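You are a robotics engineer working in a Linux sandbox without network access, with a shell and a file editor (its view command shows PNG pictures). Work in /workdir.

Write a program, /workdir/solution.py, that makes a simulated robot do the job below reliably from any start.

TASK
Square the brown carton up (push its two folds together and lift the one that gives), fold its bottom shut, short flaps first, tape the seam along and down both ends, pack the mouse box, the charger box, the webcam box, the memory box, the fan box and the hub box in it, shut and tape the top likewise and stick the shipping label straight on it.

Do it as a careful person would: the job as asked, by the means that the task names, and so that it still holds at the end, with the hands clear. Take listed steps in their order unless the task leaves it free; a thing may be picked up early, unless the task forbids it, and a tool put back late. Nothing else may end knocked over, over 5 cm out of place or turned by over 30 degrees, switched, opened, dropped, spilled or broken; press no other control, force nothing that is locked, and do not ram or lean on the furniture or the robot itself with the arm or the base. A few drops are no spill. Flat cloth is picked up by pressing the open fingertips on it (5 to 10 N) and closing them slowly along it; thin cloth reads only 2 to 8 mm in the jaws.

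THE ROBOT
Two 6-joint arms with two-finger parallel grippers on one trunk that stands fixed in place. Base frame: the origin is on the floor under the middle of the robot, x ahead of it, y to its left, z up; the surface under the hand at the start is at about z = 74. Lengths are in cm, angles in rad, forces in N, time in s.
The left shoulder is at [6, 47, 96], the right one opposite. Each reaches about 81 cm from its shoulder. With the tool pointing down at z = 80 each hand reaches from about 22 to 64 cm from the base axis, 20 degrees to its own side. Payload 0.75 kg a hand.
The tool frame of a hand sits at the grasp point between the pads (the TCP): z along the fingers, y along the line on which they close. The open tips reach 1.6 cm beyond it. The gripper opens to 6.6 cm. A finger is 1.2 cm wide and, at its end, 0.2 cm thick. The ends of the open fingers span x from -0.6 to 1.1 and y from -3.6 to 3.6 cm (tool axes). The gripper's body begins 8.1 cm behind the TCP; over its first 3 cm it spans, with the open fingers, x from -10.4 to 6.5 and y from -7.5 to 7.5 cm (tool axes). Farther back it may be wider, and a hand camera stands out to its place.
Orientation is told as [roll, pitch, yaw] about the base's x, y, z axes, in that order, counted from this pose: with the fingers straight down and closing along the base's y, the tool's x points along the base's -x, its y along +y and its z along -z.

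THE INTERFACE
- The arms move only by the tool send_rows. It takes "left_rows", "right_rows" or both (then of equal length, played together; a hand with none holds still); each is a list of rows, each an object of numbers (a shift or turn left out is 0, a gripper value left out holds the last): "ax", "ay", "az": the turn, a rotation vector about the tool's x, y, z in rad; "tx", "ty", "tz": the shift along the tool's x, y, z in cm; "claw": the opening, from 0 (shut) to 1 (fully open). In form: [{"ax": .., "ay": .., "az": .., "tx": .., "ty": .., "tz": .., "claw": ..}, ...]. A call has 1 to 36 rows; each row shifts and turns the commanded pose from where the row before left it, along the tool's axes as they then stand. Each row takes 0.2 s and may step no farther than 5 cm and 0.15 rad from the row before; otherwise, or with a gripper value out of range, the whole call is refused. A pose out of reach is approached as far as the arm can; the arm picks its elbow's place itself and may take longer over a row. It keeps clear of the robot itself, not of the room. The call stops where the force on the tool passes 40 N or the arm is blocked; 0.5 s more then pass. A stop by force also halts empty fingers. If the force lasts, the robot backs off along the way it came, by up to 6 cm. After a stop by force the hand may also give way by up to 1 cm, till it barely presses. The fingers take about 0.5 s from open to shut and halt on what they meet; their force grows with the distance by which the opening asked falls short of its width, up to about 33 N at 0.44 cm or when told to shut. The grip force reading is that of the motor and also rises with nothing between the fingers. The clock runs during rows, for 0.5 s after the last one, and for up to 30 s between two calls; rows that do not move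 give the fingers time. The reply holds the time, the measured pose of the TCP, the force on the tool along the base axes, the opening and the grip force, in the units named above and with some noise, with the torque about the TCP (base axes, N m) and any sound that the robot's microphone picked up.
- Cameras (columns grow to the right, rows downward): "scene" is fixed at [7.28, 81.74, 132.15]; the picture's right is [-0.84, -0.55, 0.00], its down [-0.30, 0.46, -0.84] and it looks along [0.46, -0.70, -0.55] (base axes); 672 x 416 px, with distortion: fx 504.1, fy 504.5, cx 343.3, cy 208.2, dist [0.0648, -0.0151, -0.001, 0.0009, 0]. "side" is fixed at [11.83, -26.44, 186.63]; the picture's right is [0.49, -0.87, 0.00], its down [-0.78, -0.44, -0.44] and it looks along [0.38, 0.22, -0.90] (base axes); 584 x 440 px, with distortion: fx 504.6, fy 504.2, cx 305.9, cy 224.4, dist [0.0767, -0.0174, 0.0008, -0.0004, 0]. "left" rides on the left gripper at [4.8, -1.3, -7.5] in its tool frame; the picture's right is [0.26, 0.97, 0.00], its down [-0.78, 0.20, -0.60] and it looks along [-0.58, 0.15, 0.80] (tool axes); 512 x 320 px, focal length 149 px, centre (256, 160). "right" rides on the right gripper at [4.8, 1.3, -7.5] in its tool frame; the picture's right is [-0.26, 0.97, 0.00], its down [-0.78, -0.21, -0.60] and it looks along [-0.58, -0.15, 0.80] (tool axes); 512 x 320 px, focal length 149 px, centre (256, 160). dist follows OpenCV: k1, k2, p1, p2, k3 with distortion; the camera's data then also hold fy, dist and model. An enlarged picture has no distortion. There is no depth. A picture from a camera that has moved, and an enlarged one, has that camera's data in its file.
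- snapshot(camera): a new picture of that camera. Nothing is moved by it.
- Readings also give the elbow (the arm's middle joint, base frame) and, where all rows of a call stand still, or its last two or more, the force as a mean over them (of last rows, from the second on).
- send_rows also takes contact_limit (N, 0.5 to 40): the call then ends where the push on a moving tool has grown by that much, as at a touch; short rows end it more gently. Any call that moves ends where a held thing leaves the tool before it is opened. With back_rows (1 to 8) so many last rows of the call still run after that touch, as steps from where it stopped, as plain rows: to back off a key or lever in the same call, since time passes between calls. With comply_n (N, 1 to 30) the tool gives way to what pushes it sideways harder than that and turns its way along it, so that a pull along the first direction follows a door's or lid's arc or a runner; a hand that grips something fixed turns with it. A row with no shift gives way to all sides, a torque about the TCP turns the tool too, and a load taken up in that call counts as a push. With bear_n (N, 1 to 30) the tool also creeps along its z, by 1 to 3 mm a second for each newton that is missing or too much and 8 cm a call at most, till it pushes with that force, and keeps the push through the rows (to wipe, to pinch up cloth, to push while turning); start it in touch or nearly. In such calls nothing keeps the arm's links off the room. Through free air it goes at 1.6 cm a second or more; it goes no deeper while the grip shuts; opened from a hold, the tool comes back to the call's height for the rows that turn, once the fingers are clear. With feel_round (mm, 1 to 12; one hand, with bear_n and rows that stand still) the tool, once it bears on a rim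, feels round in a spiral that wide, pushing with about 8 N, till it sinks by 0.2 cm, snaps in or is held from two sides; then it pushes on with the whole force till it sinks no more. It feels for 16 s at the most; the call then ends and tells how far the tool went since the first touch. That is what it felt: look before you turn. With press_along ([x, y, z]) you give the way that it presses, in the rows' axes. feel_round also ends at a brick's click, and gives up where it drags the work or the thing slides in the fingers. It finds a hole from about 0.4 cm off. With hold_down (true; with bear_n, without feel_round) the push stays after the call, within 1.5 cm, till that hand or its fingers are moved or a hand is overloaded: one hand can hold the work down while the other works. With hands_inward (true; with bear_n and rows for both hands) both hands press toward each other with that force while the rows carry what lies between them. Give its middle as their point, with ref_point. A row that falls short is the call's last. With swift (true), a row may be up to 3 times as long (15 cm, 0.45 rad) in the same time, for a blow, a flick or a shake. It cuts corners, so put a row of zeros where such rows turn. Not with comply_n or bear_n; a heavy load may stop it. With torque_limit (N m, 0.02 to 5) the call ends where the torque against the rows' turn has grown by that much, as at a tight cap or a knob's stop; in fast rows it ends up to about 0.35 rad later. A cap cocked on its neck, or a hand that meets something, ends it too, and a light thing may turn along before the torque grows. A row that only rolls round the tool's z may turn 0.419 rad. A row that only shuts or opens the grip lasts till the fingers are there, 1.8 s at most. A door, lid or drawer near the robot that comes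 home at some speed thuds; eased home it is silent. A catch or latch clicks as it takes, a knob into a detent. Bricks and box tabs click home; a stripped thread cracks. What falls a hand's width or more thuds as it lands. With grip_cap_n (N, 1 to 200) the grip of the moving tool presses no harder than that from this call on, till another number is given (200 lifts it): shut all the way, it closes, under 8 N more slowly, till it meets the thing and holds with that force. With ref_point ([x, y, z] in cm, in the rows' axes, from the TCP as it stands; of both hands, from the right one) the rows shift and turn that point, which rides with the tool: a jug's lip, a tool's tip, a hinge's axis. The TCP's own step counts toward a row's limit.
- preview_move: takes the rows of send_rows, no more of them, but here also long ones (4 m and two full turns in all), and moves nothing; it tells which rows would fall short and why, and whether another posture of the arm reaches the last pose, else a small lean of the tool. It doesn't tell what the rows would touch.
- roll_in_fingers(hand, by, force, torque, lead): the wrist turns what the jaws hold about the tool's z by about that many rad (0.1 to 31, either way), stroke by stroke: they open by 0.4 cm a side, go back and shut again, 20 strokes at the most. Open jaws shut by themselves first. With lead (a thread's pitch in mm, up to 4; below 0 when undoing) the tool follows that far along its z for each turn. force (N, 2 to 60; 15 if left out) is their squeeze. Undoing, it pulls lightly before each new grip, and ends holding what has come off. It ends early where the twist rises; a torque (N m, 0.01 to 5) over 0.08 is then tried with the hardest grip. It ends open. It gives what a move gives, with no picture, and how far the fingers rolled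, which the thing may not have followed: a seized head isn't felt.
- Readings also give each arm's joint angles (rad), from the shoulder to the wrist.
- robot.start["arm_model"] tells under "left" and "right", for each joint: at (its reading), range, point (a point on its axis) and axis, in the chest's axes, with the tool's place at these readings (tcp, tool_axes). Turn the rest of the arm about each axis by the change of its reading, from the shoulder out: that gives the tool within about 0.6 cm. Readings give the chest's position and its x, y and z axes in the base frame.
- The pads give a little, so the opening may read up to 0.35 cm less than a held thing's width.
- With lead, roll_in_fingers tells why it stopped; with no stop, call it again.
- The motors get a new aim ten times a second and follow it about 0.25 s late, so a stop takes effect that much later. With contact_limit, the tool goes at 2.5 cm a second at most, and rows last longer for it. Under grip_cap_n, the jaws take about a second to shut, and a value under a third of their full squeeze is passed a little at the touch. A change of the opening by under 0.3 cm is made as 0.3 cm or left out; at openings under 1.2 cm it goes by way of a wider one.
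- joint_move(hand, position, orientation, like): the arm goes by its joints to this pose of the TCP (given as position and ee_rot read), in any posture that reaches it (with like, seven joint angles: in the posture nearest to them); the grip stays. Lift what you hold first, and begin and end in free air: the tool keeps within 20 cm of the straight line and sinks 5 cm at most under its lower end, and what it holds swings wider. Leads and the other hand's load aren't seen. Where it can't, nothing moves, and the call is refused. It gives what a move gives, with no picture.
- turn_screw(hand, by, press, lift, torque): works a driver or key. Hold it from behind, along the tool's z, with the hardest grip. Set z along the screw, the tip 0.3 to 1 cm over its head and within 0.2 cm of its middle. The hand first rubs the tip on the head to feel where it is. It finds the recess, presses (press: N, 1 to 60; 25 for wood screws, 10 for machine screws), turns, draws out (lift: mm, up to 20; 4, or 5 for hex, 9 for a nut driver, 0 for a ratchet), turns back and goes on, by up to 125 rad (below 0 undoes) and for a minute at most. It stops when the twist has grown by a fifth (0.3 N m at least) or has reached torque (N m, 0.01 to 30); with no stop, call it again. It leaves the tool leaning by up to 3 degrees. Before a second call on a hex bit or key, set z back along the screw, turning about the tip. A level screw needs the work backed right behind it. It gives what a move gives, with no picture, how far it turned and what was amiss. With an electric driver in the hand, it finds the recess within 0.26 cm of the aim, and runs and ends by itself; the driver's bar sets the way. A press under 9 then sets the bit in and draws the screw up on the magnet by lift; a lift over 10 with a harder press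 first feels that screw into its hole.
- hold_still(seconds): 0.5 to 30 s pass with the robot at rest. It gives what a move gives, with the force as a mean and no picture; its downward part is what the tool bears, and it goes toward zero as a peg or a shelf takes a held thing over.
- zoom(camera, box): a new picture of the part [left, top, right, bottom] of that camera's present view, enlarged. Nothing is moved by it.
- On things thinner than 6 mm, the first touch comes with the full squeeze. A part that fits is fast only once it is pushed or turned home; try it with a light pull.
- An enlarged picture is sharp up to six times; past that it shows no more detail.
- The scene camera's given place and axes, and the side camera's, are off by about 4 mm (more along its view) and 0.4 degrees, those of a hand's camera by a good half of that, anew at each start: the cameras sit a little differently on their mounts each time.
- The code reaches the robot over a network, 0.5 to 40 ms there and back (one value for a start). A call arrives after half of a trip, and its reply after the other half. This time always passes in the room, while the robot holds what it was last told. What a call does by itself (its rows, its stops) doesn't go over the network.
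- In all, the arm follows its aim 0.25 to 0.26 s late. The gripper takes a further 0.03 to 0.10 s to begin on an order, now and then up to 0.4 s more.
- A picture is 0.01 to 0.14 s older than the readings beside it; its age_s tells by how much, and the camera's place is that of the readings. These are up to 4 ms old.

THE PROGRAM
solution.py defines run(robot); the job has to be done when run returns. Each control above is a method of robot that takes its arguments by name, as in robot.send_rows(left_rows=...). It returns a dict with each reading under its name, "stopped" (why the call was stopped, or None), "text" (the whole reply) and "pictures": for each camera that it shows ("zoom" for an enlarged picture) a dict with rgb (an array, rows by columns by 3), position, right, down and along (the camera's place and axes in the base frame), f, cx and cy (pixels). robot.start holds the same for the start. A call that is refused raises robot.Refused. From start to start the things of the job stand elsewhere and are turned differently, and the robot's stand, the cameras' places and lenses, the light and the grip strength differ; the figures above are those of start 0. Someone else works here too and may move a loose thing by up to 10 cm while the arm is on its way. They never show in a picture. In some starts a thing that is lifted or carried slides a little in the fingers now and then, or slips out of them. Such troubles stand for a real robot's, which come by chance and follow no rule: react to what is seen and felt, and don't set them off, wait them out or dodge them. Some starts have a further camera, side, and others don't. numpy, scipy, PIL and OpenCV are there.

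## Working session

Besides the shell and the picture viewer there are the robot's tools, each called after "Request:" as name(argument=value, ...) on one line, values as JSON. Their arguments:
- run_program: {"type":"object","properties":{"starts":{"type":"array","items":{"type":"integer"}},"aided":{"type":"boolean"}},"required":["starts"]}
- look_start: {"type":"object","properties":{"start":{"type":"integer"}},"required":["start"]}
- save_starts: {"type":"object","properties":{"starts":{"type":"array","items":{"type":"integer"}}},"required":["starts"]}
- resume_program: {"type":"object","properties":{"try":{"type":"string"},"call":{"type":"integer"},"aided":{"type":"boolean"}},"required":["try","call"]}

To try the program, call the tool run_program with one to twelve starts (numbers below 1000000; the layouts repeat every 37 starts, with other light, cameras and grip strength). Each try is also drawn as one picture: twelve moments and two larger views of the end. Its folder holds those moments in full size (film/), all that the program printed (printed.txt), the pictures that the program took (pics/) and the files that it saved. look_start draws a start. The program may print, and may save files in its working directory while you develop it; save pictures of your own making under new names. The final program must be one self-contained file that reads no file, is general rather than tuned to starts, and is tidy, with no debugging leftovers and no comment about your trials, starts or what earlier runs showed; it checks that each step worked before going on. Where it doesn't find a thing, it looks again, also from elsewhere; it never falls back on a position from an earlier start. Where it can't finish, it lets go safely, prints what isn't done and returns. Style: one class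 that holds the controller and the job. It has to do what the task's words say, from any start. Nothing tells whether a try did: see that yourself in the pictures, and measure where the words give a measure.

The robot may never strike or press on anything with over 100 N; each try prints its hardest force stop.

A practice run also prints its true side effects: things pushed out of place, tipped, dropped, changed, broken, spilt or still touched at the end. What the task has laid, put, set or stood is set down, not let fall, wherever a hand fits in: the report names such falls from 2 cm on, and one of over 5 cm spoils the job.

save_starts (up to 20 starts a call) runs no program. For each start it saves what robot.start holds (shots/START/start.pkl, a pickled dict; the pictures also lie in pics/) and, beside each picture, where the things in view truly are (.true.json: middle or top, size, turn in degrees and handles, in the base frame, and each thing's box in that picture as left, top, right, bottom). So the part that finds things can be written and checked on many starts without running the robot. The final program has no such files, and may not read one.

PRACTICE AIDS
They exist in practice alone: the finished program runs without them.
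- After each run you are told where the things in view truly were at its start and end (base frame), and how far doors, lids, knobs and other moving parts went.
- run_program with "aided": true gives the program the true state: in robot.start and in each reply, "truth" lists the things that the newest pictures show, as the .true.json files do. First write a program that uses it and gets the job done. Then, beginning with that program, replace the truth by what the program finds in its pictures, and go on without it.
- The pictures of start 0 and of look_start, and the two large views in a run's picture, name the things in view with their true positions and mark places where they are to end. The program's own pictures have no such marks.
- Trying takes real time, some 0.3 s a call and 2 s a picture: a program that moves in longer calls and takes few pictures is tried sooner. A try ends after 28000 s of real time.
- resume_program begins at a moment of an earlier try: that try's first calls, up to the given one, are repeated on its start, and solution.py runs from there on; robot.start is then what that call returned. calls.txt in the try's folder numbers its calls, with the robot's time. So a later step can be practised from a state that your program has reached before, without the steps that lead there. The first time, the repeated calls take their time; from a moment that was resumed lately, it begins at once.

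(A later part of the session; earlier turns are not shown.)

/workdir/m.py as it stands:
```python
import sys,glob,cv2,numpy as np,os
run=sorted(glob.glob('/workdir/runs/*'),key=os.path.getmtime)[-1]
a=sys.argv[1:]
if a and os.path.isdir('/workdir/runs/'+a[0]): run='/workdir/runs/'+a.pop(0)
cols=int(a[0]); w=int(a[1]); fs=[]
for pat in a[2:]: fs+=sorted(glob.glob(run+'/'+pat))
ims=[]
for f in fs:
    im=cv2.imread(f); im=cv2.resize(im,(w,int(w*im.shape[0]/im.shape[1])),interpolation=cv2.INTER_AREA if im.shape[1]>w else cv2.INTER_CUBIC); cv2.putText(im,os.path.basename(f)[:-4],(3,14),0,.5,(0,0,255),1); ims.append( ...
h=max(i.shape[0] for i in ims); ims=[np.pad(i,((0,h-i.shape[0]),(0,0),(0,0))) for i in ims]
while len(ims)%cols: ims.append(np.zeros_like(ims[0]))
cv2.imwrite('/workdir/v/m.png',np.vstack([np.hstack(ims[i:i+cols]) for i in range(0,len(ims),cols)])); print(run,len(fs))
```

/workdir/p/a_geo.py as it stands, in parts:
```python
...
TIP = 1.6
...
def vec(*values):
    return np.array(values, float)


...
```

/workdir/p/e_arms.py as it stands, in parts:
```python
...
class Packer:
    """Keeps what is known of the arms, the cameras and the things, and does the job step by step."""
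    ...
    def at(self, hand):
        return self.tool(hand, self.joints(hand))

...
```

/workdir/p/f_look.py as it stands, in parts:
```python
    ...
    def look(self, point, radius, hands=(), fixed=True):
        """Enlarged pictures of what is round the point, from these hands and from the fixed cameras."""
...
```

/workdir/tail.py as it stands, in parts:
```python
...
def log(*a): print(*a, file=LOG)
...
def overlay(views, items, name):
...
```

```bash
cd /workdir && cat x/mouse.py; tail -3 solution.py; cat tail.py
```

```text
om=s.move
def mv(goals,speed=15.,frame=(np.zeros(3),np.eye(3))):
    if speed==4 and len(goals.get(LEFT,()))==2:
        a,g=goals[LEFT]
        for p in [a]+straight(a,g,5):
            om({LEFT:[p]},speed,frame)
            overlay(Packer.look(s,s.at(LEFT)[0],11,[LEFT]),[],'f%04d_film'%s.robot.n)
            log('   T',{k:(v['centre'],v['yaw'],v.get('tilt')) for k,v in s.robot.T.items() if k.split()[0] in ('mouse','webcam','hub','fan','memory')})
        raise SystemExit
    om(goals,speed,frame)
s.move=mv
    except Exception as e: log('ABORT', traceback.format_exc()[-900:] if not isinstance(e, RuntimeError) else e)
    log('END call', P.n, 't %.0f' % P.t, 'real %.0f' % (time.time() - T0))
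OPT = {'run': '099_start214', 'from': 12, 'pre': 'mouse', 'state': '/workdir/runs/099_start214/s12.pkl'}


# ======================= DEV TAIL
import pickle, sys, time, traceback, re, os
np.set_printoptions(precision=2, suppress=True, linewidth=190)
LOG = open('log.txt', 'w', buffering=1)
JL = open('joints.txt', 'w', buffering=1)
def log(*a): print(*a, file=LOG)
def caller():
    f = sys._getframe(2); out = []
    while f and len(out) < 3:
        n = f.f_code.co_name
        if n not in ('move', 'play', 'find', 'spot', 'move_gun', 'wrapped', 'run', 'work', '<lambda>', 'call', 'attempt'): out.append('%s:%d' % (n, f.f_lineno))
        if n == 'wrapped': break
        f = f.f_back
    return ' '.join(out)
class Proxy:
    def __init__(s, r): s.r = r; s.n = 0; s.start = r.start; s.Refused = r.Refused; s.T = {}; s.t = 0; s.fresh = {}
    def __getattr__(s, k):
        def call(**kw):
            try: out = getattr(s.r, k)(**kw)
            except s.Refused as e: log('  REFUSED', k, str(e)[:200]); raise
            s.n += 1; s.t = out.get('t', s.t)
            for t in out.get('truth') or []: s.T[t['name']] = t; s.fresh[t['name']] = s.n
            for l in out['text'].split('\n'):
                if 'heard' in l or 'out of reach' in l: log('   ', s.n, l[:160])
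            if out.get('stopped'): log('  STOPPED', s.n, out['stopped'])
            return out
        return call
def truth_of(P, name, item):
    T = P.robot.T; ok = lambda n: n in T and P.robot.fresh[n] > P.robot.n - 6
    def d(c, yaw, per):
        return 'err %s %.1f' % (item.pose[0] - c, np.degrees(wrap(heading(item.pose[1][:, 0]) - np.radians(yaw), per)))
    if name in BOXES and ok(name + ' box'):
        t = T[name + ' box']; return d(t['centre'], t['yaw'], SQUARE) + ' tilt %s' % t.get('tilt')
    if name == 'gun' and ok('red tape gun'): t = T['red tape gun']; return d(t['centre'], t['yaw'], 2 * np.pi) + ' tilt %s' % t.get('tilt')
    if name in ('feeder', 'label') and ok('shipping label'): t = T['shipping label']; return d(t['centre'], t['yaw'], SQUARE)
    if name == 'carton':
        s = ''
        if ok('brown carton'):
            t = T['brown carton']; s = 'T %s %s' % (t['centre'], t['yaw'])
            if item.kind == 'lying': s = d(t['centre'], t['yaw'], SQUARE)
            else:
                c = [compose(item.pose, (k * HALF_WIDTH * mix(ACROSS, AHEAD, item.angles[0]) + k * .15 * ACROSS, np.eye(3)))[0] for k in (1, -1)]
                c = min(c, key=lambda c: norm(c - t['centre'])); s = 'err %s %.1f' % (c - t['centre'], np.degrees(wrap(heading(item.pose[1][:, 0]) - np.radians(t['yaw']), SQUARE)))
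        return s + ' ' + ' '.join('%s%s=%.0f' % (n.split()[2][0] + n.split()[2][1], n.split()[3][0], t['now']) for n, t in sorted(T.items()) if 'now' in t and 'carton' in n and ok(n))
    return ''
def overlay(views, items, name):
    ims = []
    for v in views[:8]:
        im = v.rgb[..., ::-1].copy()
        for it in items:
            e = world_edges(it); m = edge_marks(v, e, solids_of(it), .5)
            for a, b in project(v, e[m.index]) if m else (): cv2.line(im, tuple((a * 16).astype(int).tolist()), tuple(((a + .6 * (b - a)) * 16).astype(int).tolist()), (255, 0, 255), 1, cv2.LINE_AA, 4)
        ims.append(cv2.resize(im, (int(330 * im.shape[1] / im.shape[0]), 330), interpolation=cv2.INTER_AREA))
    if ims: cv2.imwrite(name + '.jpg', np.hstack(ims))
def show(item): return '%s %s yaw %.1f%s' % (item.kind, item.pose[0], np.degrees(heading(item.pose[1][:, 0])), ' %s' % np.degrees(item.angles).round() if len(item.angles) else '')
def keep(views):
    return [SimpleNamespace(**{**vars(v), 'shades': None, 'rgb': cv2.imencode('.jpg', v.rgb, [1, 97])[1]}) for v in views]
def bare(it): return thing(it.kind, it.pose[0], 0, it.angles, it.pose[1])
def dump(s, f): pickle.dump(({**{k: v for k, v in vars(s).items() if k not in ('robot', 'last')}, 'things': {n: bare(t) for n, t in s.things.items()}}, s.robot.n), open(f, 'wb'))
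class Dev(Packer):
    def spot(s, name, item, views, *a, **k):
        global best_match
        real, got = best_match, []
        def spy(*a, **k): got.append(real(*a, **k)); return got[-1]
        best_match = spy
        try: m = super().spot(name, item, views, *a, **k)
        finally: best_match = real
        g = m or got[-1]; tag = 'f%04d_%s' % (s.robot.n, name)
        if g:
            log('  ', s.robot.n, 'spot' if m else 'MISS', name, show(g), 'q%.2f c%.2f' % (g.quality, getattr(g, 'colour', 0)), 'moved %.1f' % norm(g.pose[0] - item.pose[0]), '|', truth_of(s, name, g), '|', caller())
            if len(views) < 9: overlay(views, [g], tag)
        else: log('  ', s.robot.n, 'NOTHING', name)
        if (len(views) < 9 or not m) and OPT.get('keep'): pickle.dump((name, bare(item), keep(views), a, s.solids(name), s.robot.T), open(tag + '.pkl', 'wb'))
        return m
    def look(s, *a, **k):
        s.last = super().look(*a, **k); return s.last
    def gauge(s, hand, *a, **k):
        name = s.arm[hand].held; before = s.arm[hand].grasp; it = s.things[name]; old = thing(it.kind, it.pose[0], 0, it.angles, it.pose[1])
        out = super().gauge(hand, *a, **k); g = s.arm[hand].grasp; tag = 'f%04d_held' % s.robot.n
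        log('  ', s.robot.n, 'gauge', name, 'slid', before[1].T @ (g[0] - before[0]), np.degrees(turn_of(before[1].T @ g[1])).round(1), 'w %.2f' % s.width(hand), '|', truth_of(s, name, s.things[name]), '|', caller())
        overlay(s.last, [s.things[name]], tag)
        if OPT.get('keep'): pickle.dump((name, old, keep(s.last), a, s.solids(name), s.robot.T), open(tag + '.pkl', 'wb'))
        return out
    def check_tape(s):
        views = []; look = s.look
        s.look = lambda *a, **k: (views.append(look(*a, **k)), views[-1])[1]
        def tracer(frame, ev, arg):
            if frame.f_code.co_name != 'check_tape': return None
            if ev == 'return' and 'excess' in frame.f_locals: log('   tape', frame.f_locals['excess'])
            return tracer
        sys.settrace(tracer)
        try: super().check_tape()
        finally:
            sys.settrace(None); del s.look
            if len(views) > 1: overlay(sum(views, []), [], 'f%04d_tape' % s.robot.n)
    def play(s, paths, *a, **k):
        try: return super().play(paths, *a, **k)
        finally:
            for h in paths: a = s.arm[h]; JL.write(' '.join([str(s.robot.n), h, sys._getframe(1).f_code.co_name, str(a.load)] + ['%.5f' % x for x in np.r_[a.wish, s.joints(h), a.way, a.bias]]) + '\n')
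            if OPT.get('v', 1): log('    .', s.robot.n, 't%.0f' % s.robot.t, ' '.join('%s %s lag%s F%s w%.2f%s' % (h[0], s.at(h)[0].round(1), s.lag(h).round(1), np.round(s.reading[h + '_force']), s.width(h), ' T%.2f h%.1f' % (s.reading[h + '_torque'][1], s.roller_height()) if s.arm[h].held == 'gun' else '') for h in paths), caller())
            if OPT.get('film') and s.robot.n >= OPT['film'] and sys._getframe(1).f_code.co_name != 'settle':
                n = s.robot.n; overlay(Packer.look(s, np.mean([s.at(h)[0] for h in paths], 0), OPT.get('rad', 12)), [], 'f%04d_film' % n); s.robot.n = n
            if s.robot.n >= OPT.get('stop', 1e9): raise SystemExit
    def recover(s):
        if OPT.get('tries') == 0: raise SystemExit
        s.last = None
        log('RECOVER', s.robot.n)
        try: return super().recover()
        except Exception as e:
            dump(s, 'e%d.pkl' % s.robot.n); log('ERROR rec', s.robot.n, repr(e), ['%s:%d' % (x.name, x.lineno) for x in traceback.extract_tb(e.__traceback__)[1:] if x.name not in ('play', 'spot')]); raise
    def steps(s):
        def wrap_step(i, title, step):
            def wrapped():
                s.last = None
                if i not in s.saved: dump(s, 's%d.pkl' % i)
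                s.saved.append(i)
                log('STEP', i, title, 'wood_end %s y0 %.0f' % (s.wood_end, s.flat_place[0][1]) if i == 1 else '', 'call', s.robot.n, 't %.0f' % s.robot.t, 'real %.0f' % (time.time() - T0))
                try: return step()
                except Exception as e:
                    dump(s, 'e%d.pkl' % s.robot.n); log('ERROR', i, s.robot.n, repr(e), ['%s:%d' % (x.name, x.lineno) for x in traceback.extract_tb(e.__traceback__)[1:] if x.name not in ('play', 'spot')]); raise
            return title, wrapped
        return [wrap_step(i, *st) for i, st in enumerate(super().steps())][OPT.get('from', 0):OPT.get('to', 99)]
T0 = time.time()
def run(robot):
    P = Proxy(robot)
    if 'state' in OPT:
        p = Dev.__new__(Dev); d, P.n = pickle.load(open(OPT['state'], 'rb')); p.gun_home = None; vars(p).update(d); p.robot = P; p.resumed = True
    else:
        if OPT.get('noside'): P.start = {**P.start, 'pictures': {k: v for k, v in P.start['pictures'].items() if k != 'side'}}
        p = Dev(P)
    p.saved = []
    try:
        if 'pre' in OPT: exec(open('/workdir/x/%s.py' % OPT['pre']).read(), {**globals(), 's': p})
        p.work()
    except SystemExit: log('stopped as asked')
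    except Exception as e: log('ABORT', traceback.format_exc()[-900:] if not isinstance(e, RuntimeError) else e)
    log('END call', P.n, 't %.0f' % P.t, 'real %.0f' % (time.time() - T0))
```

Request:
resume_program(try="099_start214", call=522, aided=true)

```text
start 214: the program ran to its end; ended at 862 s after 48 calls; force stops 0; side effects: none; picture: runs/100_start214/film.png
truly, at the start (base frame, cm): brown carton middle [29.1, 9.5, 74.2], turned -84.0 degrees; mouse box middle [37.3, 31.6, 75.9], turned 145.0 degrees; brown carton inside top [24.7, 9.0, 82.3], turned -84.0 degrees; charger box middle [59.5, 39.1, 75.7], turned 117.0 degrees; webcam box middle [54.4, 5.7, 76.3], turned -129.0 degrees; memory box middle [40.9, 48.8, 75.0], turned 78.0 degrees; fan box middle [63.4, 26.6, 75.2], turned 158.0 degrees; hub box middle [49.1, 21.9, 75.2], turned -41.0 degrees; shipping label middle [37.5, -44.7, 81.5], turned -105.0 degrees; brown carton back top flap middle [39.9, -5.4, 75.1], turned to 0.0 degrees (shut 90.0, open 0.0); brown carton back wall middle [30.9, -6.4, 75.1], turned to 178.0 degrees (shut 90.0, open 0.0); brown carton back bottom flap middle [21.8, -7.4, 75.1], turned to 0.0 degrees (shut 90.0, open 0.0); brown carton front top flap middle [38.2, 10.5, 74.2], turned to 0.0 degrees (shut 90.0, open 0.0); brown carton left top flap middle [37.5, 13.4, 74.8], turned to 0.0 degrees (shut 90.0, open 0.0); brown carton left wall middle [28.8, 12.5, 74.8], turned to 2.0 degrees (shut 90.0, open 0.0); brown carton front bottom flap middle [20.0, 8.5, 74.2], turned to 0.0 degrees (shut 90.0, open 0.0)
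truly, at the end (base frame, cm): brown carton middle [37.7, 0.5, 79.2], turned 179.0 degrees; mouse box middle [43.1, 58.9, 75.9], turned 120.0 degrees; brown carton inside top [37.8, 8.7, 74.8], turned 179.0 degrees; charger box middle [59.5, 39.1, 75.7], turned 117.0 degrees; webcam box middle [37.7, 13.2, 77.0], turned 97.0 degrees; memory box middle [31.3, 7.2, 75.7], turned -180.0 degrees; fan box middle [44.8, 4.8, 75.9], turned 92.0 degrees; hub box middle [43.6, 11.8, 75.9], turned -3.0 degrees; shipping label middle [37.5, -44.7, 81.5], turned -105.0 degrees; label feeder middle [40.0, -45.4, 77.7], turned -105.0 degrees; brown carton back top flap middle [37.8, 20.9, 84.3], turned to -89.5 degrees (shut 90.0, open 0.0)
truly, parts that move: brown carton back top flap turns from 90 (shut) to 0 (open) degrees: 0 at the start, -152.8 to 1.4 on the way, -89.5 at the end; brown carton back wall turns from 90 (shut) to 0 (open) degrees: 178 at the start, 45 to 178 on the way, 90.4 at the end; brown carton back bottom flap turns from 90 (shut) to 0 (open) degrees: 0 at the start, -3.1 to 90.3 on the way, 90 at the end; brown carton front top flap turns from 90 (shut) to 0 (open) degrees: 0 at the start, -151.1 to 5.4 on the way, -88.6 at the end; brown carton left top flap turns from 90 (shut) to 0 (open) degrees: 0 at the start, 0 to 0.6 on the way, 0.6 at the end; brown carton left wall turns from 90 (shut) to 0 (open) degrees: 2 at the start, 2 to 135 on the way, 89.6 at the end; brown carton front bottom flap turns from 90 (shut) to 0 (open) degrees: 0 at the start, -1.1 to 90.3 on the way, 90.1 at the end; brown carton left bottom flap turns from 90 (shut) to 0 (open) degrees: 0 at the start, 0 to 142 on the way, 89.8 at the end
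Trouble: Can't pickle <function mv at 0x7fa635068ea0>: import of module '<run_path>' failed
Trouble: Can't pickle <function mv at 0x7fa635068ea0>: import of module '<run_path>' failed
Trouble: Can't pickle <function mv at 0x7fa635068ea0>: import of module '<run_path>' failed
Trouble: Can't pickle <function mv at 0x7fa635068ea0>: import of module '<run_path>' failed
Trouble: Can't pickle <function mv at 0x7fa635068ea0>: import of module '<run_path>' failed
Trouble: Can't pickle <function mv at 0x7fa635068ea0>: import of module '<run_path>' failed
Not done: pack the mouse box; pack the charger box; fold the short top flaps; push the carton to the tape gun; shut and tape the top; peel the label off; lay it on the carton; press it down; take the hands away
```

```bash
cd /workdir && sed -i "s/if k not in ('robot', 'last')}/if k not in ('robot', 'last') and not callable(v)}/" tail.py && ./build run=099_start214 from=12 pre=mouse
```

```text
resume 099_start214 call 522
```

Request:
resume_program(try="099_start214", call=522, aided=true)

```text
start 214: the program ran to its end; ended at 817 s after 46 calls; force stops 0; side effects: parcel mouse is still touched; parcel mouse does not stay where it was left; picture: runs/101_start214/film.png
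truly, at the start (base frame, cm): brown carton middle [29.1, 9.5, 74.2], turned -84.0 degrees; mouse box middle [37.3, 31.6, 75.9], turned 145.0 degrees; brown carton inside top [24.7, 9.0, 82.3], turned -84.0 degrees; charger box middle [59.5, 39.1, 75.7], turned 117.0 degrees; webcam box middle [54.4, 5.7, 76.3], turned -129.0 degrees; memory box middle [40.9, 48.8, 75.0], turned 78.0 degrees; fan box middle [63.4, 26.6, 75.2], turned 158.0 degrees; hub box middle [49.1, 21.9, 75.2], turned -41.0 degrees; shipping label middle [37.5, -44.7, 81.5], turned -105.0 degrees; brown carton back top flap middle [39.9, -5.4, 75.1], turned to 0.0 degrees (shut 90.0, open 0.0); brown carton back wall middle [30.9, -6.4, 75.1], turned to 178.0 degrees (shut 90.0, open 0.0); brown carton back bottom flap middle [21.8, -7.4, 75.1], turned to 0.0 degrees (shut 90.0, open 0.0); brown carton front top flap middle [38.2, 10.5, 74.2], turned to 0.0 degrees (shut 90.0, open 0.0); brown carton left top flap middle [37.5, 13.4, 74.8], turned to 0.0 degrees (shut 90.0, open 0.0); brown carton left wall middle [28.8, 12.5, 74.8], turned to 2.0 degrees (shut 90.0, open 0.0); brown carton front bottom flap middle [20.0, 8.5, 74.2], turned to 0.0 degrees (shut 90.0, open 0.0)
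truly, at the end (base frame, cm): brown carton middle [38.0, 0.0, 79.2], turned 180.0 degrees; mouse box middle [38.0, 5.5, 78.5], turned -180.0 degrees; brown carton inside top [38.0, 8.2, 74.8], turned 180.0 degrees; charger box middle [59.5, 39.1, 75.7], turned 117.0 degrees; webcam box middle [38.0, 13.3, 77.0], turned 97.0 degrees; memory box middle [31.5, 6.7, 75.7], turned -180.0 degrees; fan box middle [45.1, 4.4, 75.9], turned 92.0 degrees; hub box middle [43.9, 11.4, 75.9], turned -3.0 degrees; shipping label middle [37.5, -44.7, 81.5], turned -105.0 degrees; brown carton front bottom flap middle [38.0, 4.1, 74.2], turned to 90.0 degrees (shut 90.0, open 0.0); brown carton back bottom flap middle [38.0, 12.3, 74.2], turned to 90.0 degrees (shut 90.0, open 0.0); brown carton left bottom flap middle [45.1, 8.2, 74.5], turned to 89.7 degrees (shut 90.0, open 0.0); brown carton right bottom flap middle [30.9, 8.3, 74.5], turned to 89.7 degrees (shut 90.0, open 0.0); brown carton front top flap middle [37.9, -4.0, 84.4], turned to -88.5 degrees (shut 90.0, open 0.0); brown carton back wall middle [38.0, 16.4, 79.2], turned to 90.4 degrees (shut 90.0, open 0.0); brown carton left wall middle [49.2, 8.1, 79.2], turned to 89.6 degrees (shut 90.0, open 0.0)
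truly, parts that move: brown carton back top flap turns from 90 (shut) to 0 (open) degrees: 0 at the start, -89.5 to 0 on the way, -89.5 at the end; brown carton back wall turns from 90 (shut) to 0 (open) degrees: 178 at the start, 90.4 to 178 on the way, 90.4 at the end; brown carton back bottom flap turns from 90 (shut) to 0 (open) degrees: 0 at the start, 0 to 90 on the way, 90 at the end; brown carton front top flap turns from 90 (shut) to 0 (open) degrees: 0 at the start, -88.6 to 0 on the way, -88.5 at the end; brown carton left top flap turns from 90 (shut) to 0 (open) degrees: 0 at the start, 0 to 0.6 on the way, 0.6 at the end; brown carton left wall turns from 90 (shut) to 0 (open) degrees: 2 at the start, 2 to 89.6 on the way, 89.6 at the end; brown carton front bottom flap turns from 90 (shut) to 0 (open) degrees: 0 at the start, 0 to 90.1 on the way, 90 at the end; brown carton right top flap turns from 90 (shut) to 0 (open) degrees: 0 at the start, 0 to 0 on the way, 0 at the end
```

```bash
cd /workdir && cat runs/101_start214/log.txt | cut -c1-260 | tail -32; ls runs/101_start214/ | grep film; python3 m.py 101_start214 1 1500 $(cd runs/101_start214; ls f*_film.jpg | tail -3)
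```

```text
STEP 12 pack the mouse box  call 522 t 0 real 0
    . 523 t794 l [43.  58.7 84.3] lag[-0.   0.1  0.1] F[ 0. -0.  2.] w6.59 travel:1104 approach:1115 hover:1221
   526 spot mouse mouse [43.07 58.62 75.9 ] yaw 29.4 q0.92 c0.84 moved 0.0 | err [-0.03 -0.28  0.  ] -0.6 tilt 0 | hover:1222 close_in:1230 take_box:1394
    . 527 t796 l [43.1 58.8 80.3] lag[-0.   0.2  0.1] F[ 1. -0.  2.] w6.59 mv:10 close_in:1231 take_box:1394
   530 spot mouse mouse [43.11 58.61 75.9 ] yaw 29.0 q0.97 c0.82 moved 0.0 | err [ 0.01 -0.29  0.  ] -1.0 tilt 0 | close_in:1233 take_box:1394 pack:1462
    . 531 t797 l [43.1 58.9 77.3] lag[0.  0.3 0.1] F[1. 1. 2.] w6.59 mv:10 take_box:1397 pack:1462
    . 532 t798 l [43.1 58.9 77.3] lag[-0.   0.3  0.1] F[1. 0. 6.] w5.44 grip:967 take_box:1400 pack:1462
    . 533 t800 l [43.1 58.8 84.1] lag[ 0.   0.1 -0.1] F[-0.  0. -5.] w5.44 mv:10 take_box:1408 pack:1462
    . 534 t804 l [37.5 24.8 92.9] lag[-0.   0.  -0.1] F[ 1. -0. -4.] w5.44 travel:1104 approach:1115 pack:1467
   537 spot carton crate [37.62  8.45 79.2 ] yaw -0.3 [  0.   0.   0. -89. -87.] q0.93 c0.61 moved 2.7 | err [-0.13 -0.2   0.  ] 0.7 bab=90 bat=-90 baw=90 let=1 lew=90 rit=0 riw=90 | pack:1468
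    . 538 t806 l [37.6  7.  93.2] lag[-0.   0.2  0.2] F[-5.  7. -4.] w5.44 mv:10 pack:1469
   541 gauge mouse slid [-0.16 -0.08 -0.23] [-0.3  0.1  0.4] w 5.44 | err [-0.26 -0.24  0.02] 0.0 tilt 0 | pack:1470
    . 542 t808 l [37.6  7.1 83.9] lag[0.1 0.1 0.2] F[ 1. -1.  1.] w5.44 mv:10 pack:1476
    . 543 t809 l [37.5  7.2 83.5] lag[-0.1  0.1 -0.2] F[-4.  5.  0.] w5.44 settle:995 pack:1477
    . 544 t810 l [37.4  7.  83.7] lag[-0.1 -0.1 -0. ] F[ 1. -1. -3.] w5.44 settle:995 pack:1477
    . 545 t811 l [37.3  5.8 83.3] lag[-0.2  0.1 -0.4] F[-6.  7. -0.] w5.44 mv:6 pack:1478
   T {'mouse box': ([37.5, 5.7, 81.7], 180.0, 0), 'webcam box': ([37.7, 13.2, 77.0], 97.0, 0), 'memory box': ([31.3, 7.2, 75.7], -180.0, 0), 'fan box': ([44.8, 4.8, 75.9], 92.0, 0), 'hub box': ([43.6, 11.8, 75.9], -3.0, 0)}
    . 549 t812 l [37.3  5.6 82.5] lag[-0.2 -0.1 -0.1] F[ 1. -0.  6.] w5.44 mv:6 pack:1478
   T {'mouse box': ([37.6, 5.6, 80.9], -180.0, 3), 'webcam box': ([37.7, 13.2, 77.0], 97.0, 0), 'memory box': ([31.3, 7.2, 75.7], -180.0, 0), 'fan box': ([44.8, 4.8, 75.9], 92.0, 0), 'hub box': ([43.6, 11.8, 75.9], -3.0, 0)}
    . 553 t813 l [37.4  5.6 82.4] lag[-0.2 -0.1  0.9] F[-2.  4. 19.] w5.44 mv:6 pack:1478
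   T {'mouse box': ([37.6, 5.6, 80.8], 180.0, 4), 'webcam box': ([37.8, 13.2, 77.0], 97.0, 0), 'memory box': ([31.3, 7.1, 75.7], -180.0, 0), 'fan box': ([44.8, 4.8, 75.9], 92.0, 0), 'hub box': ([43.6, 11.8, 75.9], -3.0, 0)}
    . 557 t814 l [37.5  5.4 82.2] lag[-0.  -0.3  1.8] F[-6.  7. 24.] w5.44 mv:6 pack:1478
   T {'mouse box': ([37.8, 5.4, 80.7], 180.0, 6), 'webcam box': ([37.9, 13.0, 77.0], 97.0, 0), 'memory box': ([31.4, 6.9, 75.7], -180.0, 0), 'fan box': ([45.0, 4.6, 75.9], 92.0, 0), 'hub box': ([43.7, 11.6, 75.9], -3.0, 0)}
    . 561 t815 l [37.8  5.3 80.7] lag[ 0.2 -0.4  1.5] F[ 2. -3.  5.] w5.51 mv:6 pack:1478
   T {'mouse box': ([37.9, 5.6, 78.5], -180.0, 32), 'webcam box': ([38.0, 13.3, 77.0], 97.0, 0), 'memory box': ([31.5, 6.7, 75.7], -180.0, 0), 'fan box': ([45.1, 4.4, 75.9], 92.0, 0), 'hub box': ([43.9, 11.4, 75.9], -3.0, 0)}
    . 565 t816 l [37.8  5.3 79.9] lag[ 0.2 -0.4  1.8] F[-1.  3. 21.] w5.44 mv:6 pack:1478
   T {'mouse box': ([38.0, 5.5, 78.5], -180.0, 31), 'webcam box': ([38.0, 13.3, 77.0], 97.0, 0), 'memory box': ([31.5, 6.7, 75.7], -180.0, 0), 'fan box': ([45.1, 4.4, 75.9], 92.0, 0), 'hub box': ([43.9, 11.4, 75.9], -3.0, 0)}
stopped as asked
END call 568 t 816 real 22
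f0548_film.jpg
f0552_film.jpg
f0556_film.jpg
f0560_film.jpg
f0564_film.jpg
f0568_film.jpg
film
film.png
/workdir/runs/101_start214 3
```

View /workdir/v/m.png

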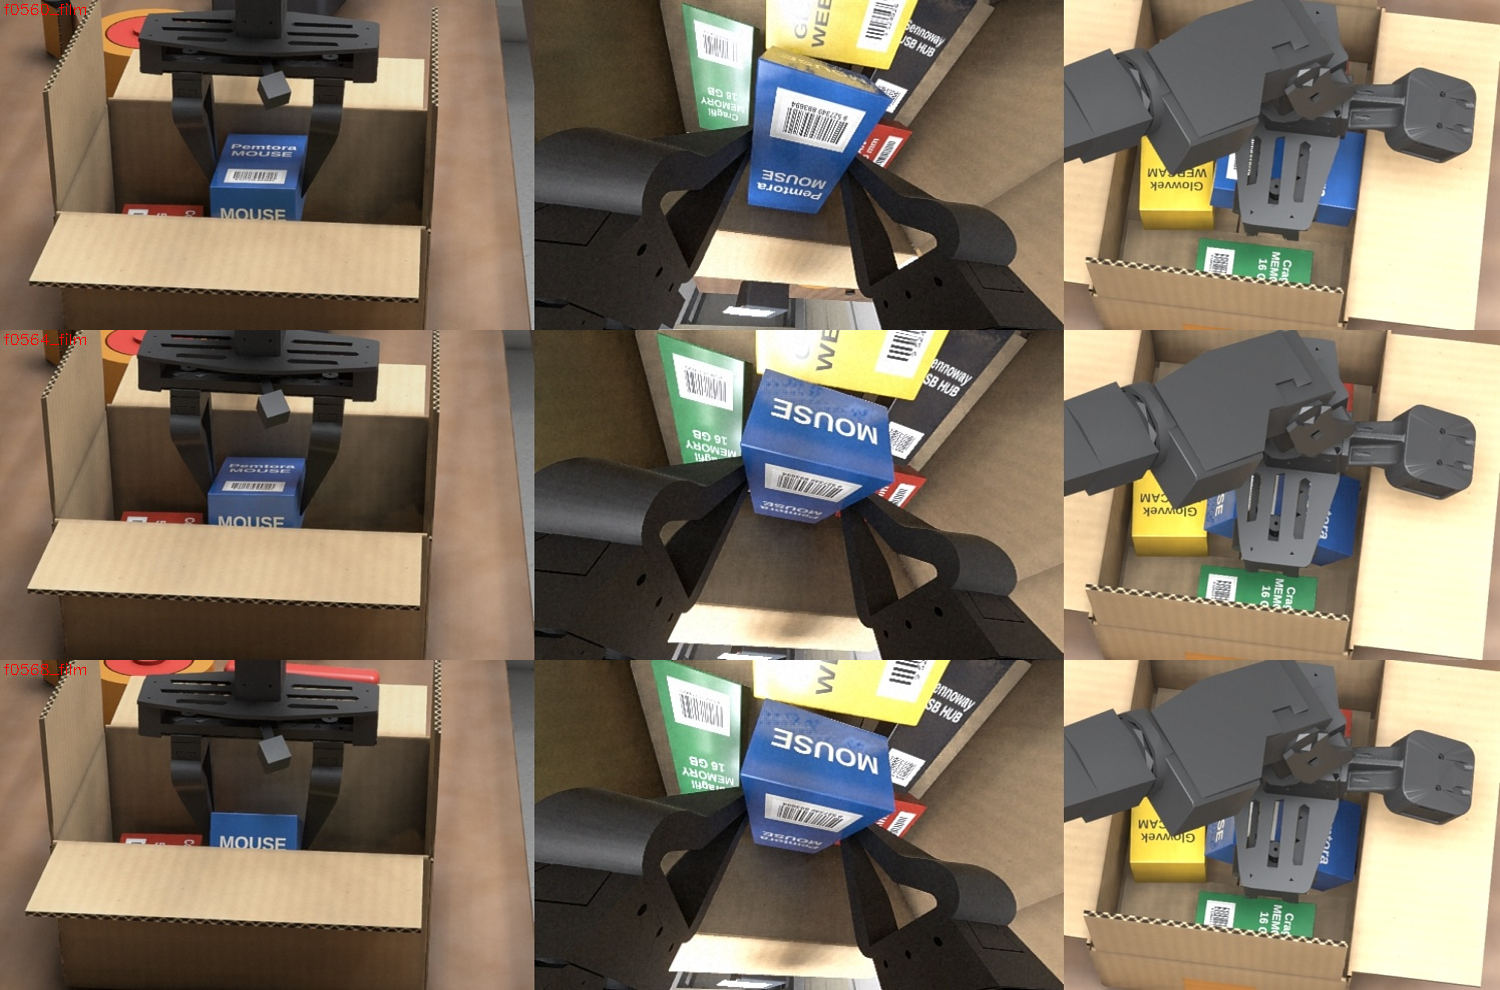

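```bash
cd /workdir && ./sl 099_start214 11 v | cut -c1-230 | tail -24; ./sl 099_start215 11 v | cut -c1-230 | tail -14; ./sl 099_start215 12 v | cut -c1-230 | head -22 | tail -12
```

```text
 . 488 t752 l [59.7 52.2 86.] lag[0.1 0.1 0.2] F[-9. -1. 0.] w6.59 travel:1104 approach:1115 hover:1221
 491 spot webcam webcam [58.03 51.06 76.3] yaw 31.3 q0.96 c0.73 moved 0.0 | err [-0.07 -0.34 0.] -0.7 tilt 0 | hover:1222 close_in:1230 take_box:1394
 . 492 t753 l [59.6 52.1 82.1] lag[0. 0.1 0.3] F[2. 0. 1.] w6.59 close_in:1231 take_box:1394 pack:1462
 . 493 t754 l [59.6 52. 81.8] lag[0.1 -0. -0.] F[-3. -1. 1.] w6.59 settle:995 close_in:1232 take_box:1394
 496 spot webcam webcam [58.06 51.06 76.3] yaw 31.0 q0.95 c0.73 moved 0.0 | err [-0.04 -0.34 0.] -1.0 tilt 0 | close_in:1233 take_box:1394 pack:1462
 . 497 t755 l [59.4 52.1 78.6] lag[-0.2 0.1 -0.2] F[2. 0. 2.] w6.59 take_box:1397 pack:1462
 . 498 t757 l [59.4 52.1 78.5] lag[-0.2 0.1 -0.3] F[-1. -2. 6.] w4.93 grip:967 take_box:1400 pack:1462
 . 499 t758 l [59.3 52. 85.3] lag[-0.2 -0. -0.5] F[0. 0. -6.] w4.93 take_box:1408 pack:1462
 . 500 t765 l [36.6 24.9 93.1] lag[-0. 0.1 0.1] F[0. -0. 1.] w4.93 travel:1104 approach:1115 pack:1467
 503 spot carton crate [37.72 5.77 79.2] yaw 0.5 [0. 0. 0. -89. -87.] q0.92 c0.56 moved 0.0 | err [-0.11 -0.18 0.] 0.5 bab=90 bat=-90 baw=90 frb=90 leb=90 let=1 lew=90 rib=90 rit=0 riw=90 | pack:1468
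 . 504 t768 l [35.7 8.9 93.2] lag[-0.2 0.1 0.2] F[-5. 7. -3.] w4.93 pack:1469
 507 gauge webcam slid [-0.04 0.01 -0.07] [-0.7 -0.1 0.2] w 4.93 | err [-0.21 -0.06 0.09] 0.5 tilt 15 | pack:1470
 . 508 t769 l [36. 8.8 85.7] lag[-0. 0. 0.2] F[0. -0. 1.] w4.93 pack:1476
 . 509 t770 l [36.1 8.9 85.4] lag[0.1 0.1 -0.1] F[-1. 2. 0.] w4.93 settle:995 pack:1477
 . 510 t771 l [35.9 8.7 85.3] lag[-0.1 -0.1 -0.2] F[5. -5. -1.] w4.93 settle:995 pack:1477
 . 511 t772 l [36. 8.9 85.4] lag[-0. 0.1 -0.1] F[-3. 2. -3.] w4.93 settle:995 pack:1477
 . 512 t774 l [36. 10.2 79.9] lag[-0. 0.2 0.] F[-1. -1. 6.] w4.93 pack:1478
 . 513 t776 l [35.8 10.4 79.5] lag[-0.2 0.4 -0.4] F[-4. 4. 2.] w5.80 grip:967 release:975 pack:1481
 . 514 t777 l [35.9 6.1 83.3] lag[-0.2 0.2 -0.1] F[-5. 8. -0.] w5.83 nudge_to_wall:1496 pack:1485
 . 515 t779 l [35.8 5.9 83.3] lag[-0.2 -0. -0.1] F[-5. 9. 0.] w0.00 grip:967 nudge_to_wall:1497 pack:1485
 . 516 t780 l [36.2 6. 83.3] lag[0.1 0.1 -0.1] F[0. 0. -2.] w0.00 settle:995 nudge_to_wall:1498 pack:1485
 . 517 t784 l [35.8 6.1 82.9] lag[-0.2 0.1 -0.4] F[-4. 7. -0.] w0.00 nudge_to_wall:1499 pack:1485
 . 518 t785 l [36. 10.2 92.5] lag[0. 0.2 -0.5] F[5. -8. 0.] w0.00 pack:1486
 . 522 t787 l [36.7 24.7 92.9] lag[0. -0. -0.1] F[5. -5. -0.] w0.00 pack:1489
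 532 gauge webcam slid [0.06 -0.03 0.14] [-0.6 -0.2 -0.3] w 4.95 | err [0.12 -0.2 -0.02] -1.2 tilt 15 | pack:1470
 . 533 t770 l [36. 12.8 85.3] lag[0. 0.1 0.1] F[2. -2. 1.] w4.95 pack:1476
 . 534 t771 l [35.9 12.8 85.1] lag[-0. 0.1 -0.] F[-5. 8. -1.] w4.95 settle:995 pack:1477
 . 535 t772 l [35.8 12.7 85.] lag[-0.1 0. -0.1] F[-1. 2. -3.] w4.95 settle:995 pack:1477
 . 536 t773 l [36.1 12.6 85.1] lag[0.2 -0.1 -0.1] F[2. -1. -3.] w4.95 settle:995 pack:1477
 . 537 t776 l [36.1 14.1 79.4] lag[0.1 0.3 -0.2] F[0. -2. 5.] w4.95 pack:1478
 . 538 t777 l [36. 14.2 79.1] lag[0. 0.4 -0.4] F[-2. 1. 2.] w5.83 grip:967 release:975 pack:1481
 . 539 t779 l [35.5 9.8 83.1] lag[-0.4 0.1 -0.2] F[-4. 8. 0.] w5.85 nudge_to_wall:1496 pack:1485
 . 540 t781 l [35.5 9.7 83.2] lag[-0.4 -0.1 -0.2] F[-4. 6. 0.] w0.00 grip:967 nudge_to_wall:1497 pack:1485
 . 541 t782 l [36.2 9.9 83.4] lag[0.2 0.1 0.1] F[-4. 5. 1.] w0.00 settle:995 nudge_to_wall:1498 pack:1485
 . 542 t782 l [36. 9.8 83.2] lag[0. 0. -0.2] F[-2. 2. 1.] w0.00 settle:995 nudge_to_wall:1498 pack:1485
 . 543 t786 l [36. 9.7 83.1] lag[0.1 -0. -0.3] F[-1. 2. -3.] w0.00 nudge_to_wall:1499 pack:1485
 . 544 t788 l [36. 14. 92.9] lag[0. 0.1 -0.1] F[5. -8. -0.] w0.00 pack:1486
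 . 548 t790 l [37. 28.5 93.] lag[0.3 -0. -0.] F[6. -5. -0.] w0.00 pack:1489
 . 564 t804 l [37.6 9. 92.8] lag[0. 0.2 -0.2] F[-6. 7. -2.] w5.48 pack:1469
 567 gauge mouse slid [0.01 -0.03 0.03] [0.1 0.4 -0.5] w 5.48 | err [0.12 -0.17 -0.14] -0.8 tilt 1 | pack:1470
 . 568 t805 l [37.5 8.7 83.3] lag[-0. -0.1 0.1] F[2. -2. 1.] w5.48 pack:1476
 . 569 t806 l [37.4 9.1 82.9] lag[-0.1 0.3 -0.2] F[-6. 7. -1.] w5.48 settle:995 pack:1477
 . 570 t807 l [37.5 8.9 82.9] lag[-0. 0.1 -0.2] F[-1. 2. -4.] w5.48 settle:995 pack:1477
 . 571 t808 l [37.5 8.8 83.] lag[-0. -0. -0.1] F[-0. 1. -4.] w5.48 settle:995 pack:1477
 . 572 t811 l [37.8 7.2 79.2] lag[0.3 -0.3 1.7] F[-3. 5. 21.] w5.49 pack:1478
ERROR 12 572 RuntimeError('the mouse box does not go down into the carton') ['pack:1480']
RECOVER 572
 . 574 t821 l [44.8 59.9 84.] lag[0.3 -0.1 0.1] F[1. 0. 2.] w5.48 travel:1104 approach:1115 set_box_down:1420
 . 575 t822 l [44.8 59.9 79.1] lag[0.3 -0.1 0.2] F[1. 0. 4.] w5.48 set_box_down:1421 free_hand:2065 recover:2078
 . 576 t823 l [44.9 60. 79.1] lag[0.4 -0. 0.2] F[6. -0. 8.] w5.48 settle:995 set_box_down:1422 free_hand:2065
```

```bash
cd /workdir; for d in runs/09[5-9]_start*; do grep -A14 "STEP 12" $d/log.txt 2>/dev/null | grep "spot carton" | head -1 | awk -v d=$d '{for(i=1;i<=NF;i++) if($i=="moved") printf "%s:%s ", substr(d,6), $(i+1)}'; done
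```

```text
096_start111:0.8 096_start112:0.6 096_start113:0.5 096_start115:0.3 096_start116:0.7 096_start117:0.7 096_start118:0.7 098_start203:0.6 098_start207:0.7 098_start208:0.8 098_start210:0.7 098_start211:0.7 098_start212:0.6 098_start213:0.5 098_start214:0.7 098_start216:0.7 099_start203:0.6 099_start208:0.4 099_start214:2.7 099_start215:0.9 099_start221:0.5 099_start241:0.5 099_start249:0.6 099_start250:0.4 099_start252:0.7 
```

```bash
cd /workdir && cat > x/nudge.py <<'E'
def tell(tag):
    overlay(Packer.look(s,s.at(LEFT)[0],11,[LEFT]),[],'f%04d_film'%s.robot.n)
    T=s.robot.T; c=vec(*T['brown carton inside top']['centre']); w=T['webcam box']
    log('   T',tag,'carton',c,T['brown carton inside top']['yaw'],'webcam',vec(*w['centre'])-c,w['yaw'],w.get('tilt'),'tip',(s.at(LEFT)[0]+TIP*s.at(LEFT)[1][:,2])-c)
om=s.move; on=[0]
def mv(goals,speed=15.,frame=(np.zeros(3),np.eye(3))):
    if speed==4 and len(goals.get(LEFT,()))==2: on[0]=1
    if not on[0]: return om(goals,speed,frame)
    tell('before')
    for p in goals[LEFT][:-1]: om({LEFT:[p]},speed,frame); tell('part')
    om({LEFT:goals[LEFT][-1:]},speed,frame)
s.move=mv
E
./build run=099_start214 from=11 to=12 pre=nudge
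```

```text
resume 099_start214 call 487
```

Request:
resume_program(try="099_start214", call=487, aided=true)

```text
start 214: the program ran to its end; ended at 783 s after 47 calls; force stops 0; side effects: parcel webcam is still touched; picture: runs/102_start214/film.png
truly, at the start (base frame, cm): brown carton middle [29.1, 9.5, 74.2], turned -84.0 degrees; mouse box middle [37.3, 31.6, 75.9], turned 145.0 degrees; brown carton inside top [24.7, 9.0, 82.3], turned -84.0 degrees; charger box middle [59.5, 39.1, 75.7], turned 117.0 degrees; webcam box middle [54.4, 5.7, 76.3], turned -129.0 degrees; memory box middle [40.9, 48.8, 75.0], turned 78.0 degrees; fan box middle [63.4, 26.6, 75.2], turned 158.0 degrees; hub box middle [49.1, 21.9, 75.2], turned -41.0 degrees; shipping label middle [37.5, -44.7, 81.5], turned -105.0 degrees; brown carton back top flap middle [39.9, -5.4, 75.1], turned to 0.0 degrees (shut 90.0, open 0.0); brown carton back wall middle [30.9, -6.4, 75.1], turned to 178.0 degrees (shut 90.0, open 0.0); brown carton back bottom flap middle [21.8, -7.4, 75.1], turned to 0.0 degrees (shut 90.0, open 0.0); brown carton front top flap middle [38.2, 10.5, 74.2], turned to 0.0 degrees (shut 90.0, open 0.0); brown carton left top flap middle [37.5, 13.4, 74.8], turned to 0.0 degrees (shut 90.0, open 0.0); brown carton left wall middle [28.8, 12.5, 74.8], turned to 2.0 degrees (shut 90.0, open 0.0); brown carton front bottom flap middle [20.0, 8.5, 74.2], turned to 0.0 degrees (shut 90.0, open 0.0)
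truly, at the end (base frame, cm): brown carton middle [37.9, -2.2, 79.2], turned -180.0 degrees; mouse box middle [43.1, 58.9, 75.9], turned 120.0 degrees; brown carton inside top [37.8, 6.0, 74.8], turned -180.0 degrees; charger box middle [59.5, 39.1, 75.7], turned 117.0 degrees; webcam box middle [55.0, 55.9, 83.4], turned 30.0 degrees; memory box middle [31.4, 4.5, 75.7], turned -179.0 degrees; fan box middle [45.0, 2.3, 75.9], turned 93.0 degrees; hub box middle [43.6, 9.3, 75.9], turned -2.0 degrees; shipping label middle [37.5, -44.7, 81.5], turned -105.0 degrees; label feeder middle [40.0, -45.4, 77.7], turned -105.0 degrees; brown carton back top flap middle [37.7, 18.3, 84.3], turned to -89.6 degrees (shut 90.0, open 0.0)
truly, parts that move: brown carton back top flap turns from 90 (shut) to 0 (open) degrees: 0 at the start, -152.8 to 1.4 on the way, -89.6 at the end; brown carton back wall turns from 90 (shut) to 0 (open) degrees: 178 at the start, 45 to 178 on the way, 90.4 at the end; brown carton back bottom flap turns from 90 (shut) to 0 (open) degrees: 0 at the start, -3.1 to 90.3 on the way, 90 at the end; brown carton front top flap turns from 90 (shut) to 0 (open) degrees: 0 at the start, -151.1 to 5.4 on the way, -88.5 at the end; brown carton left top flap turns from 90 (shut) to 0 (open) degrees: 0 at the start, 0 to 0.6 on the way, 0.6 at the end; brown carton left wall turns from 90 (shut) to 0 (open) degrees: 2 at the start, 2 to 135 on the way, 89.6 at the end; brown carton front bottom flap turns from 90 (shut) to 0 (open) degrees: 0 at the start, -1.1 to 90.3 on the way, 90.1 at the end; brown carton left bottom flap turns from 90 (shut) to 0 (open) degrees: 0 at the start, 0 to 142 on the way, 89.8 at the end
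Trouble: 'brown carton inside top'
Trouble: 'brown carton inside top'
Trouble: 'brown carton inside top'
Trouble: 'brown carton inside top'
Trouble: 'brown carton inside top'
Trouble: 'brown carton inside top'
Trouble: 'brown carton inside top'
Not done: pack the webcam box
```

```bash
cd /workdir && grep "  T " runs/102_start214/log.txt | cut -c1-200; python3 m.py 102_start214 2 800 $(cd runs/102_start214; ls f*_film.jpg | head -10)
```

```text
/workdir/runs/102_start214 7
```

View /workdir/v/m.png

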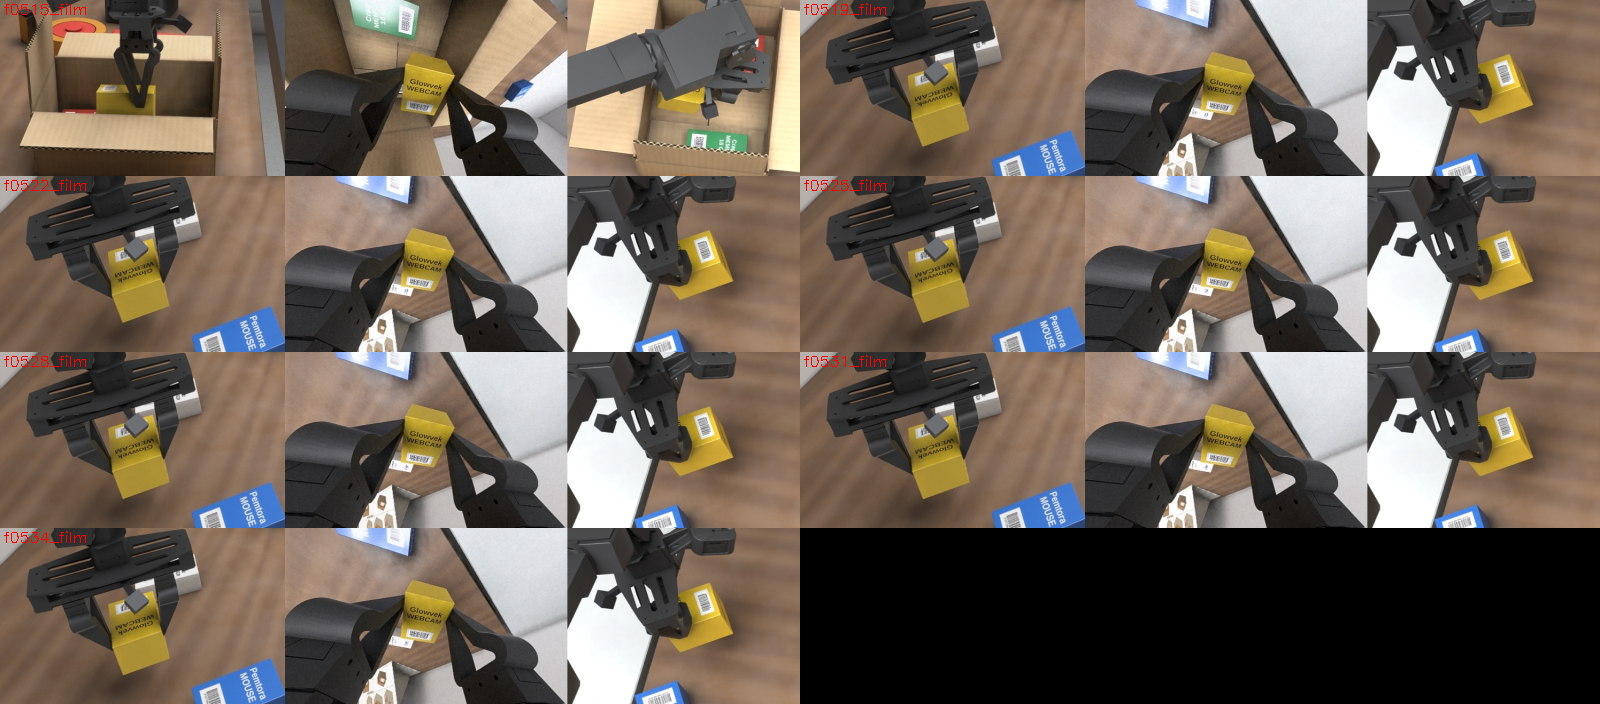

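```bash
cd /workdir && sed -i "s/c=vec(\*T\['brown carton inside top'\]\['centre'\])/c=vec(*T['brown carton']['centre'])+8.15*ACROSS/; s/T\['brown carton inside top'\]\['yaw'\]/T['brown carton']['yaw']/" x/nudge.py && ./build run=099_start214 from=11 to=12 pre=nudge tries=0
```

```text
resume 099_start214 call 487
```

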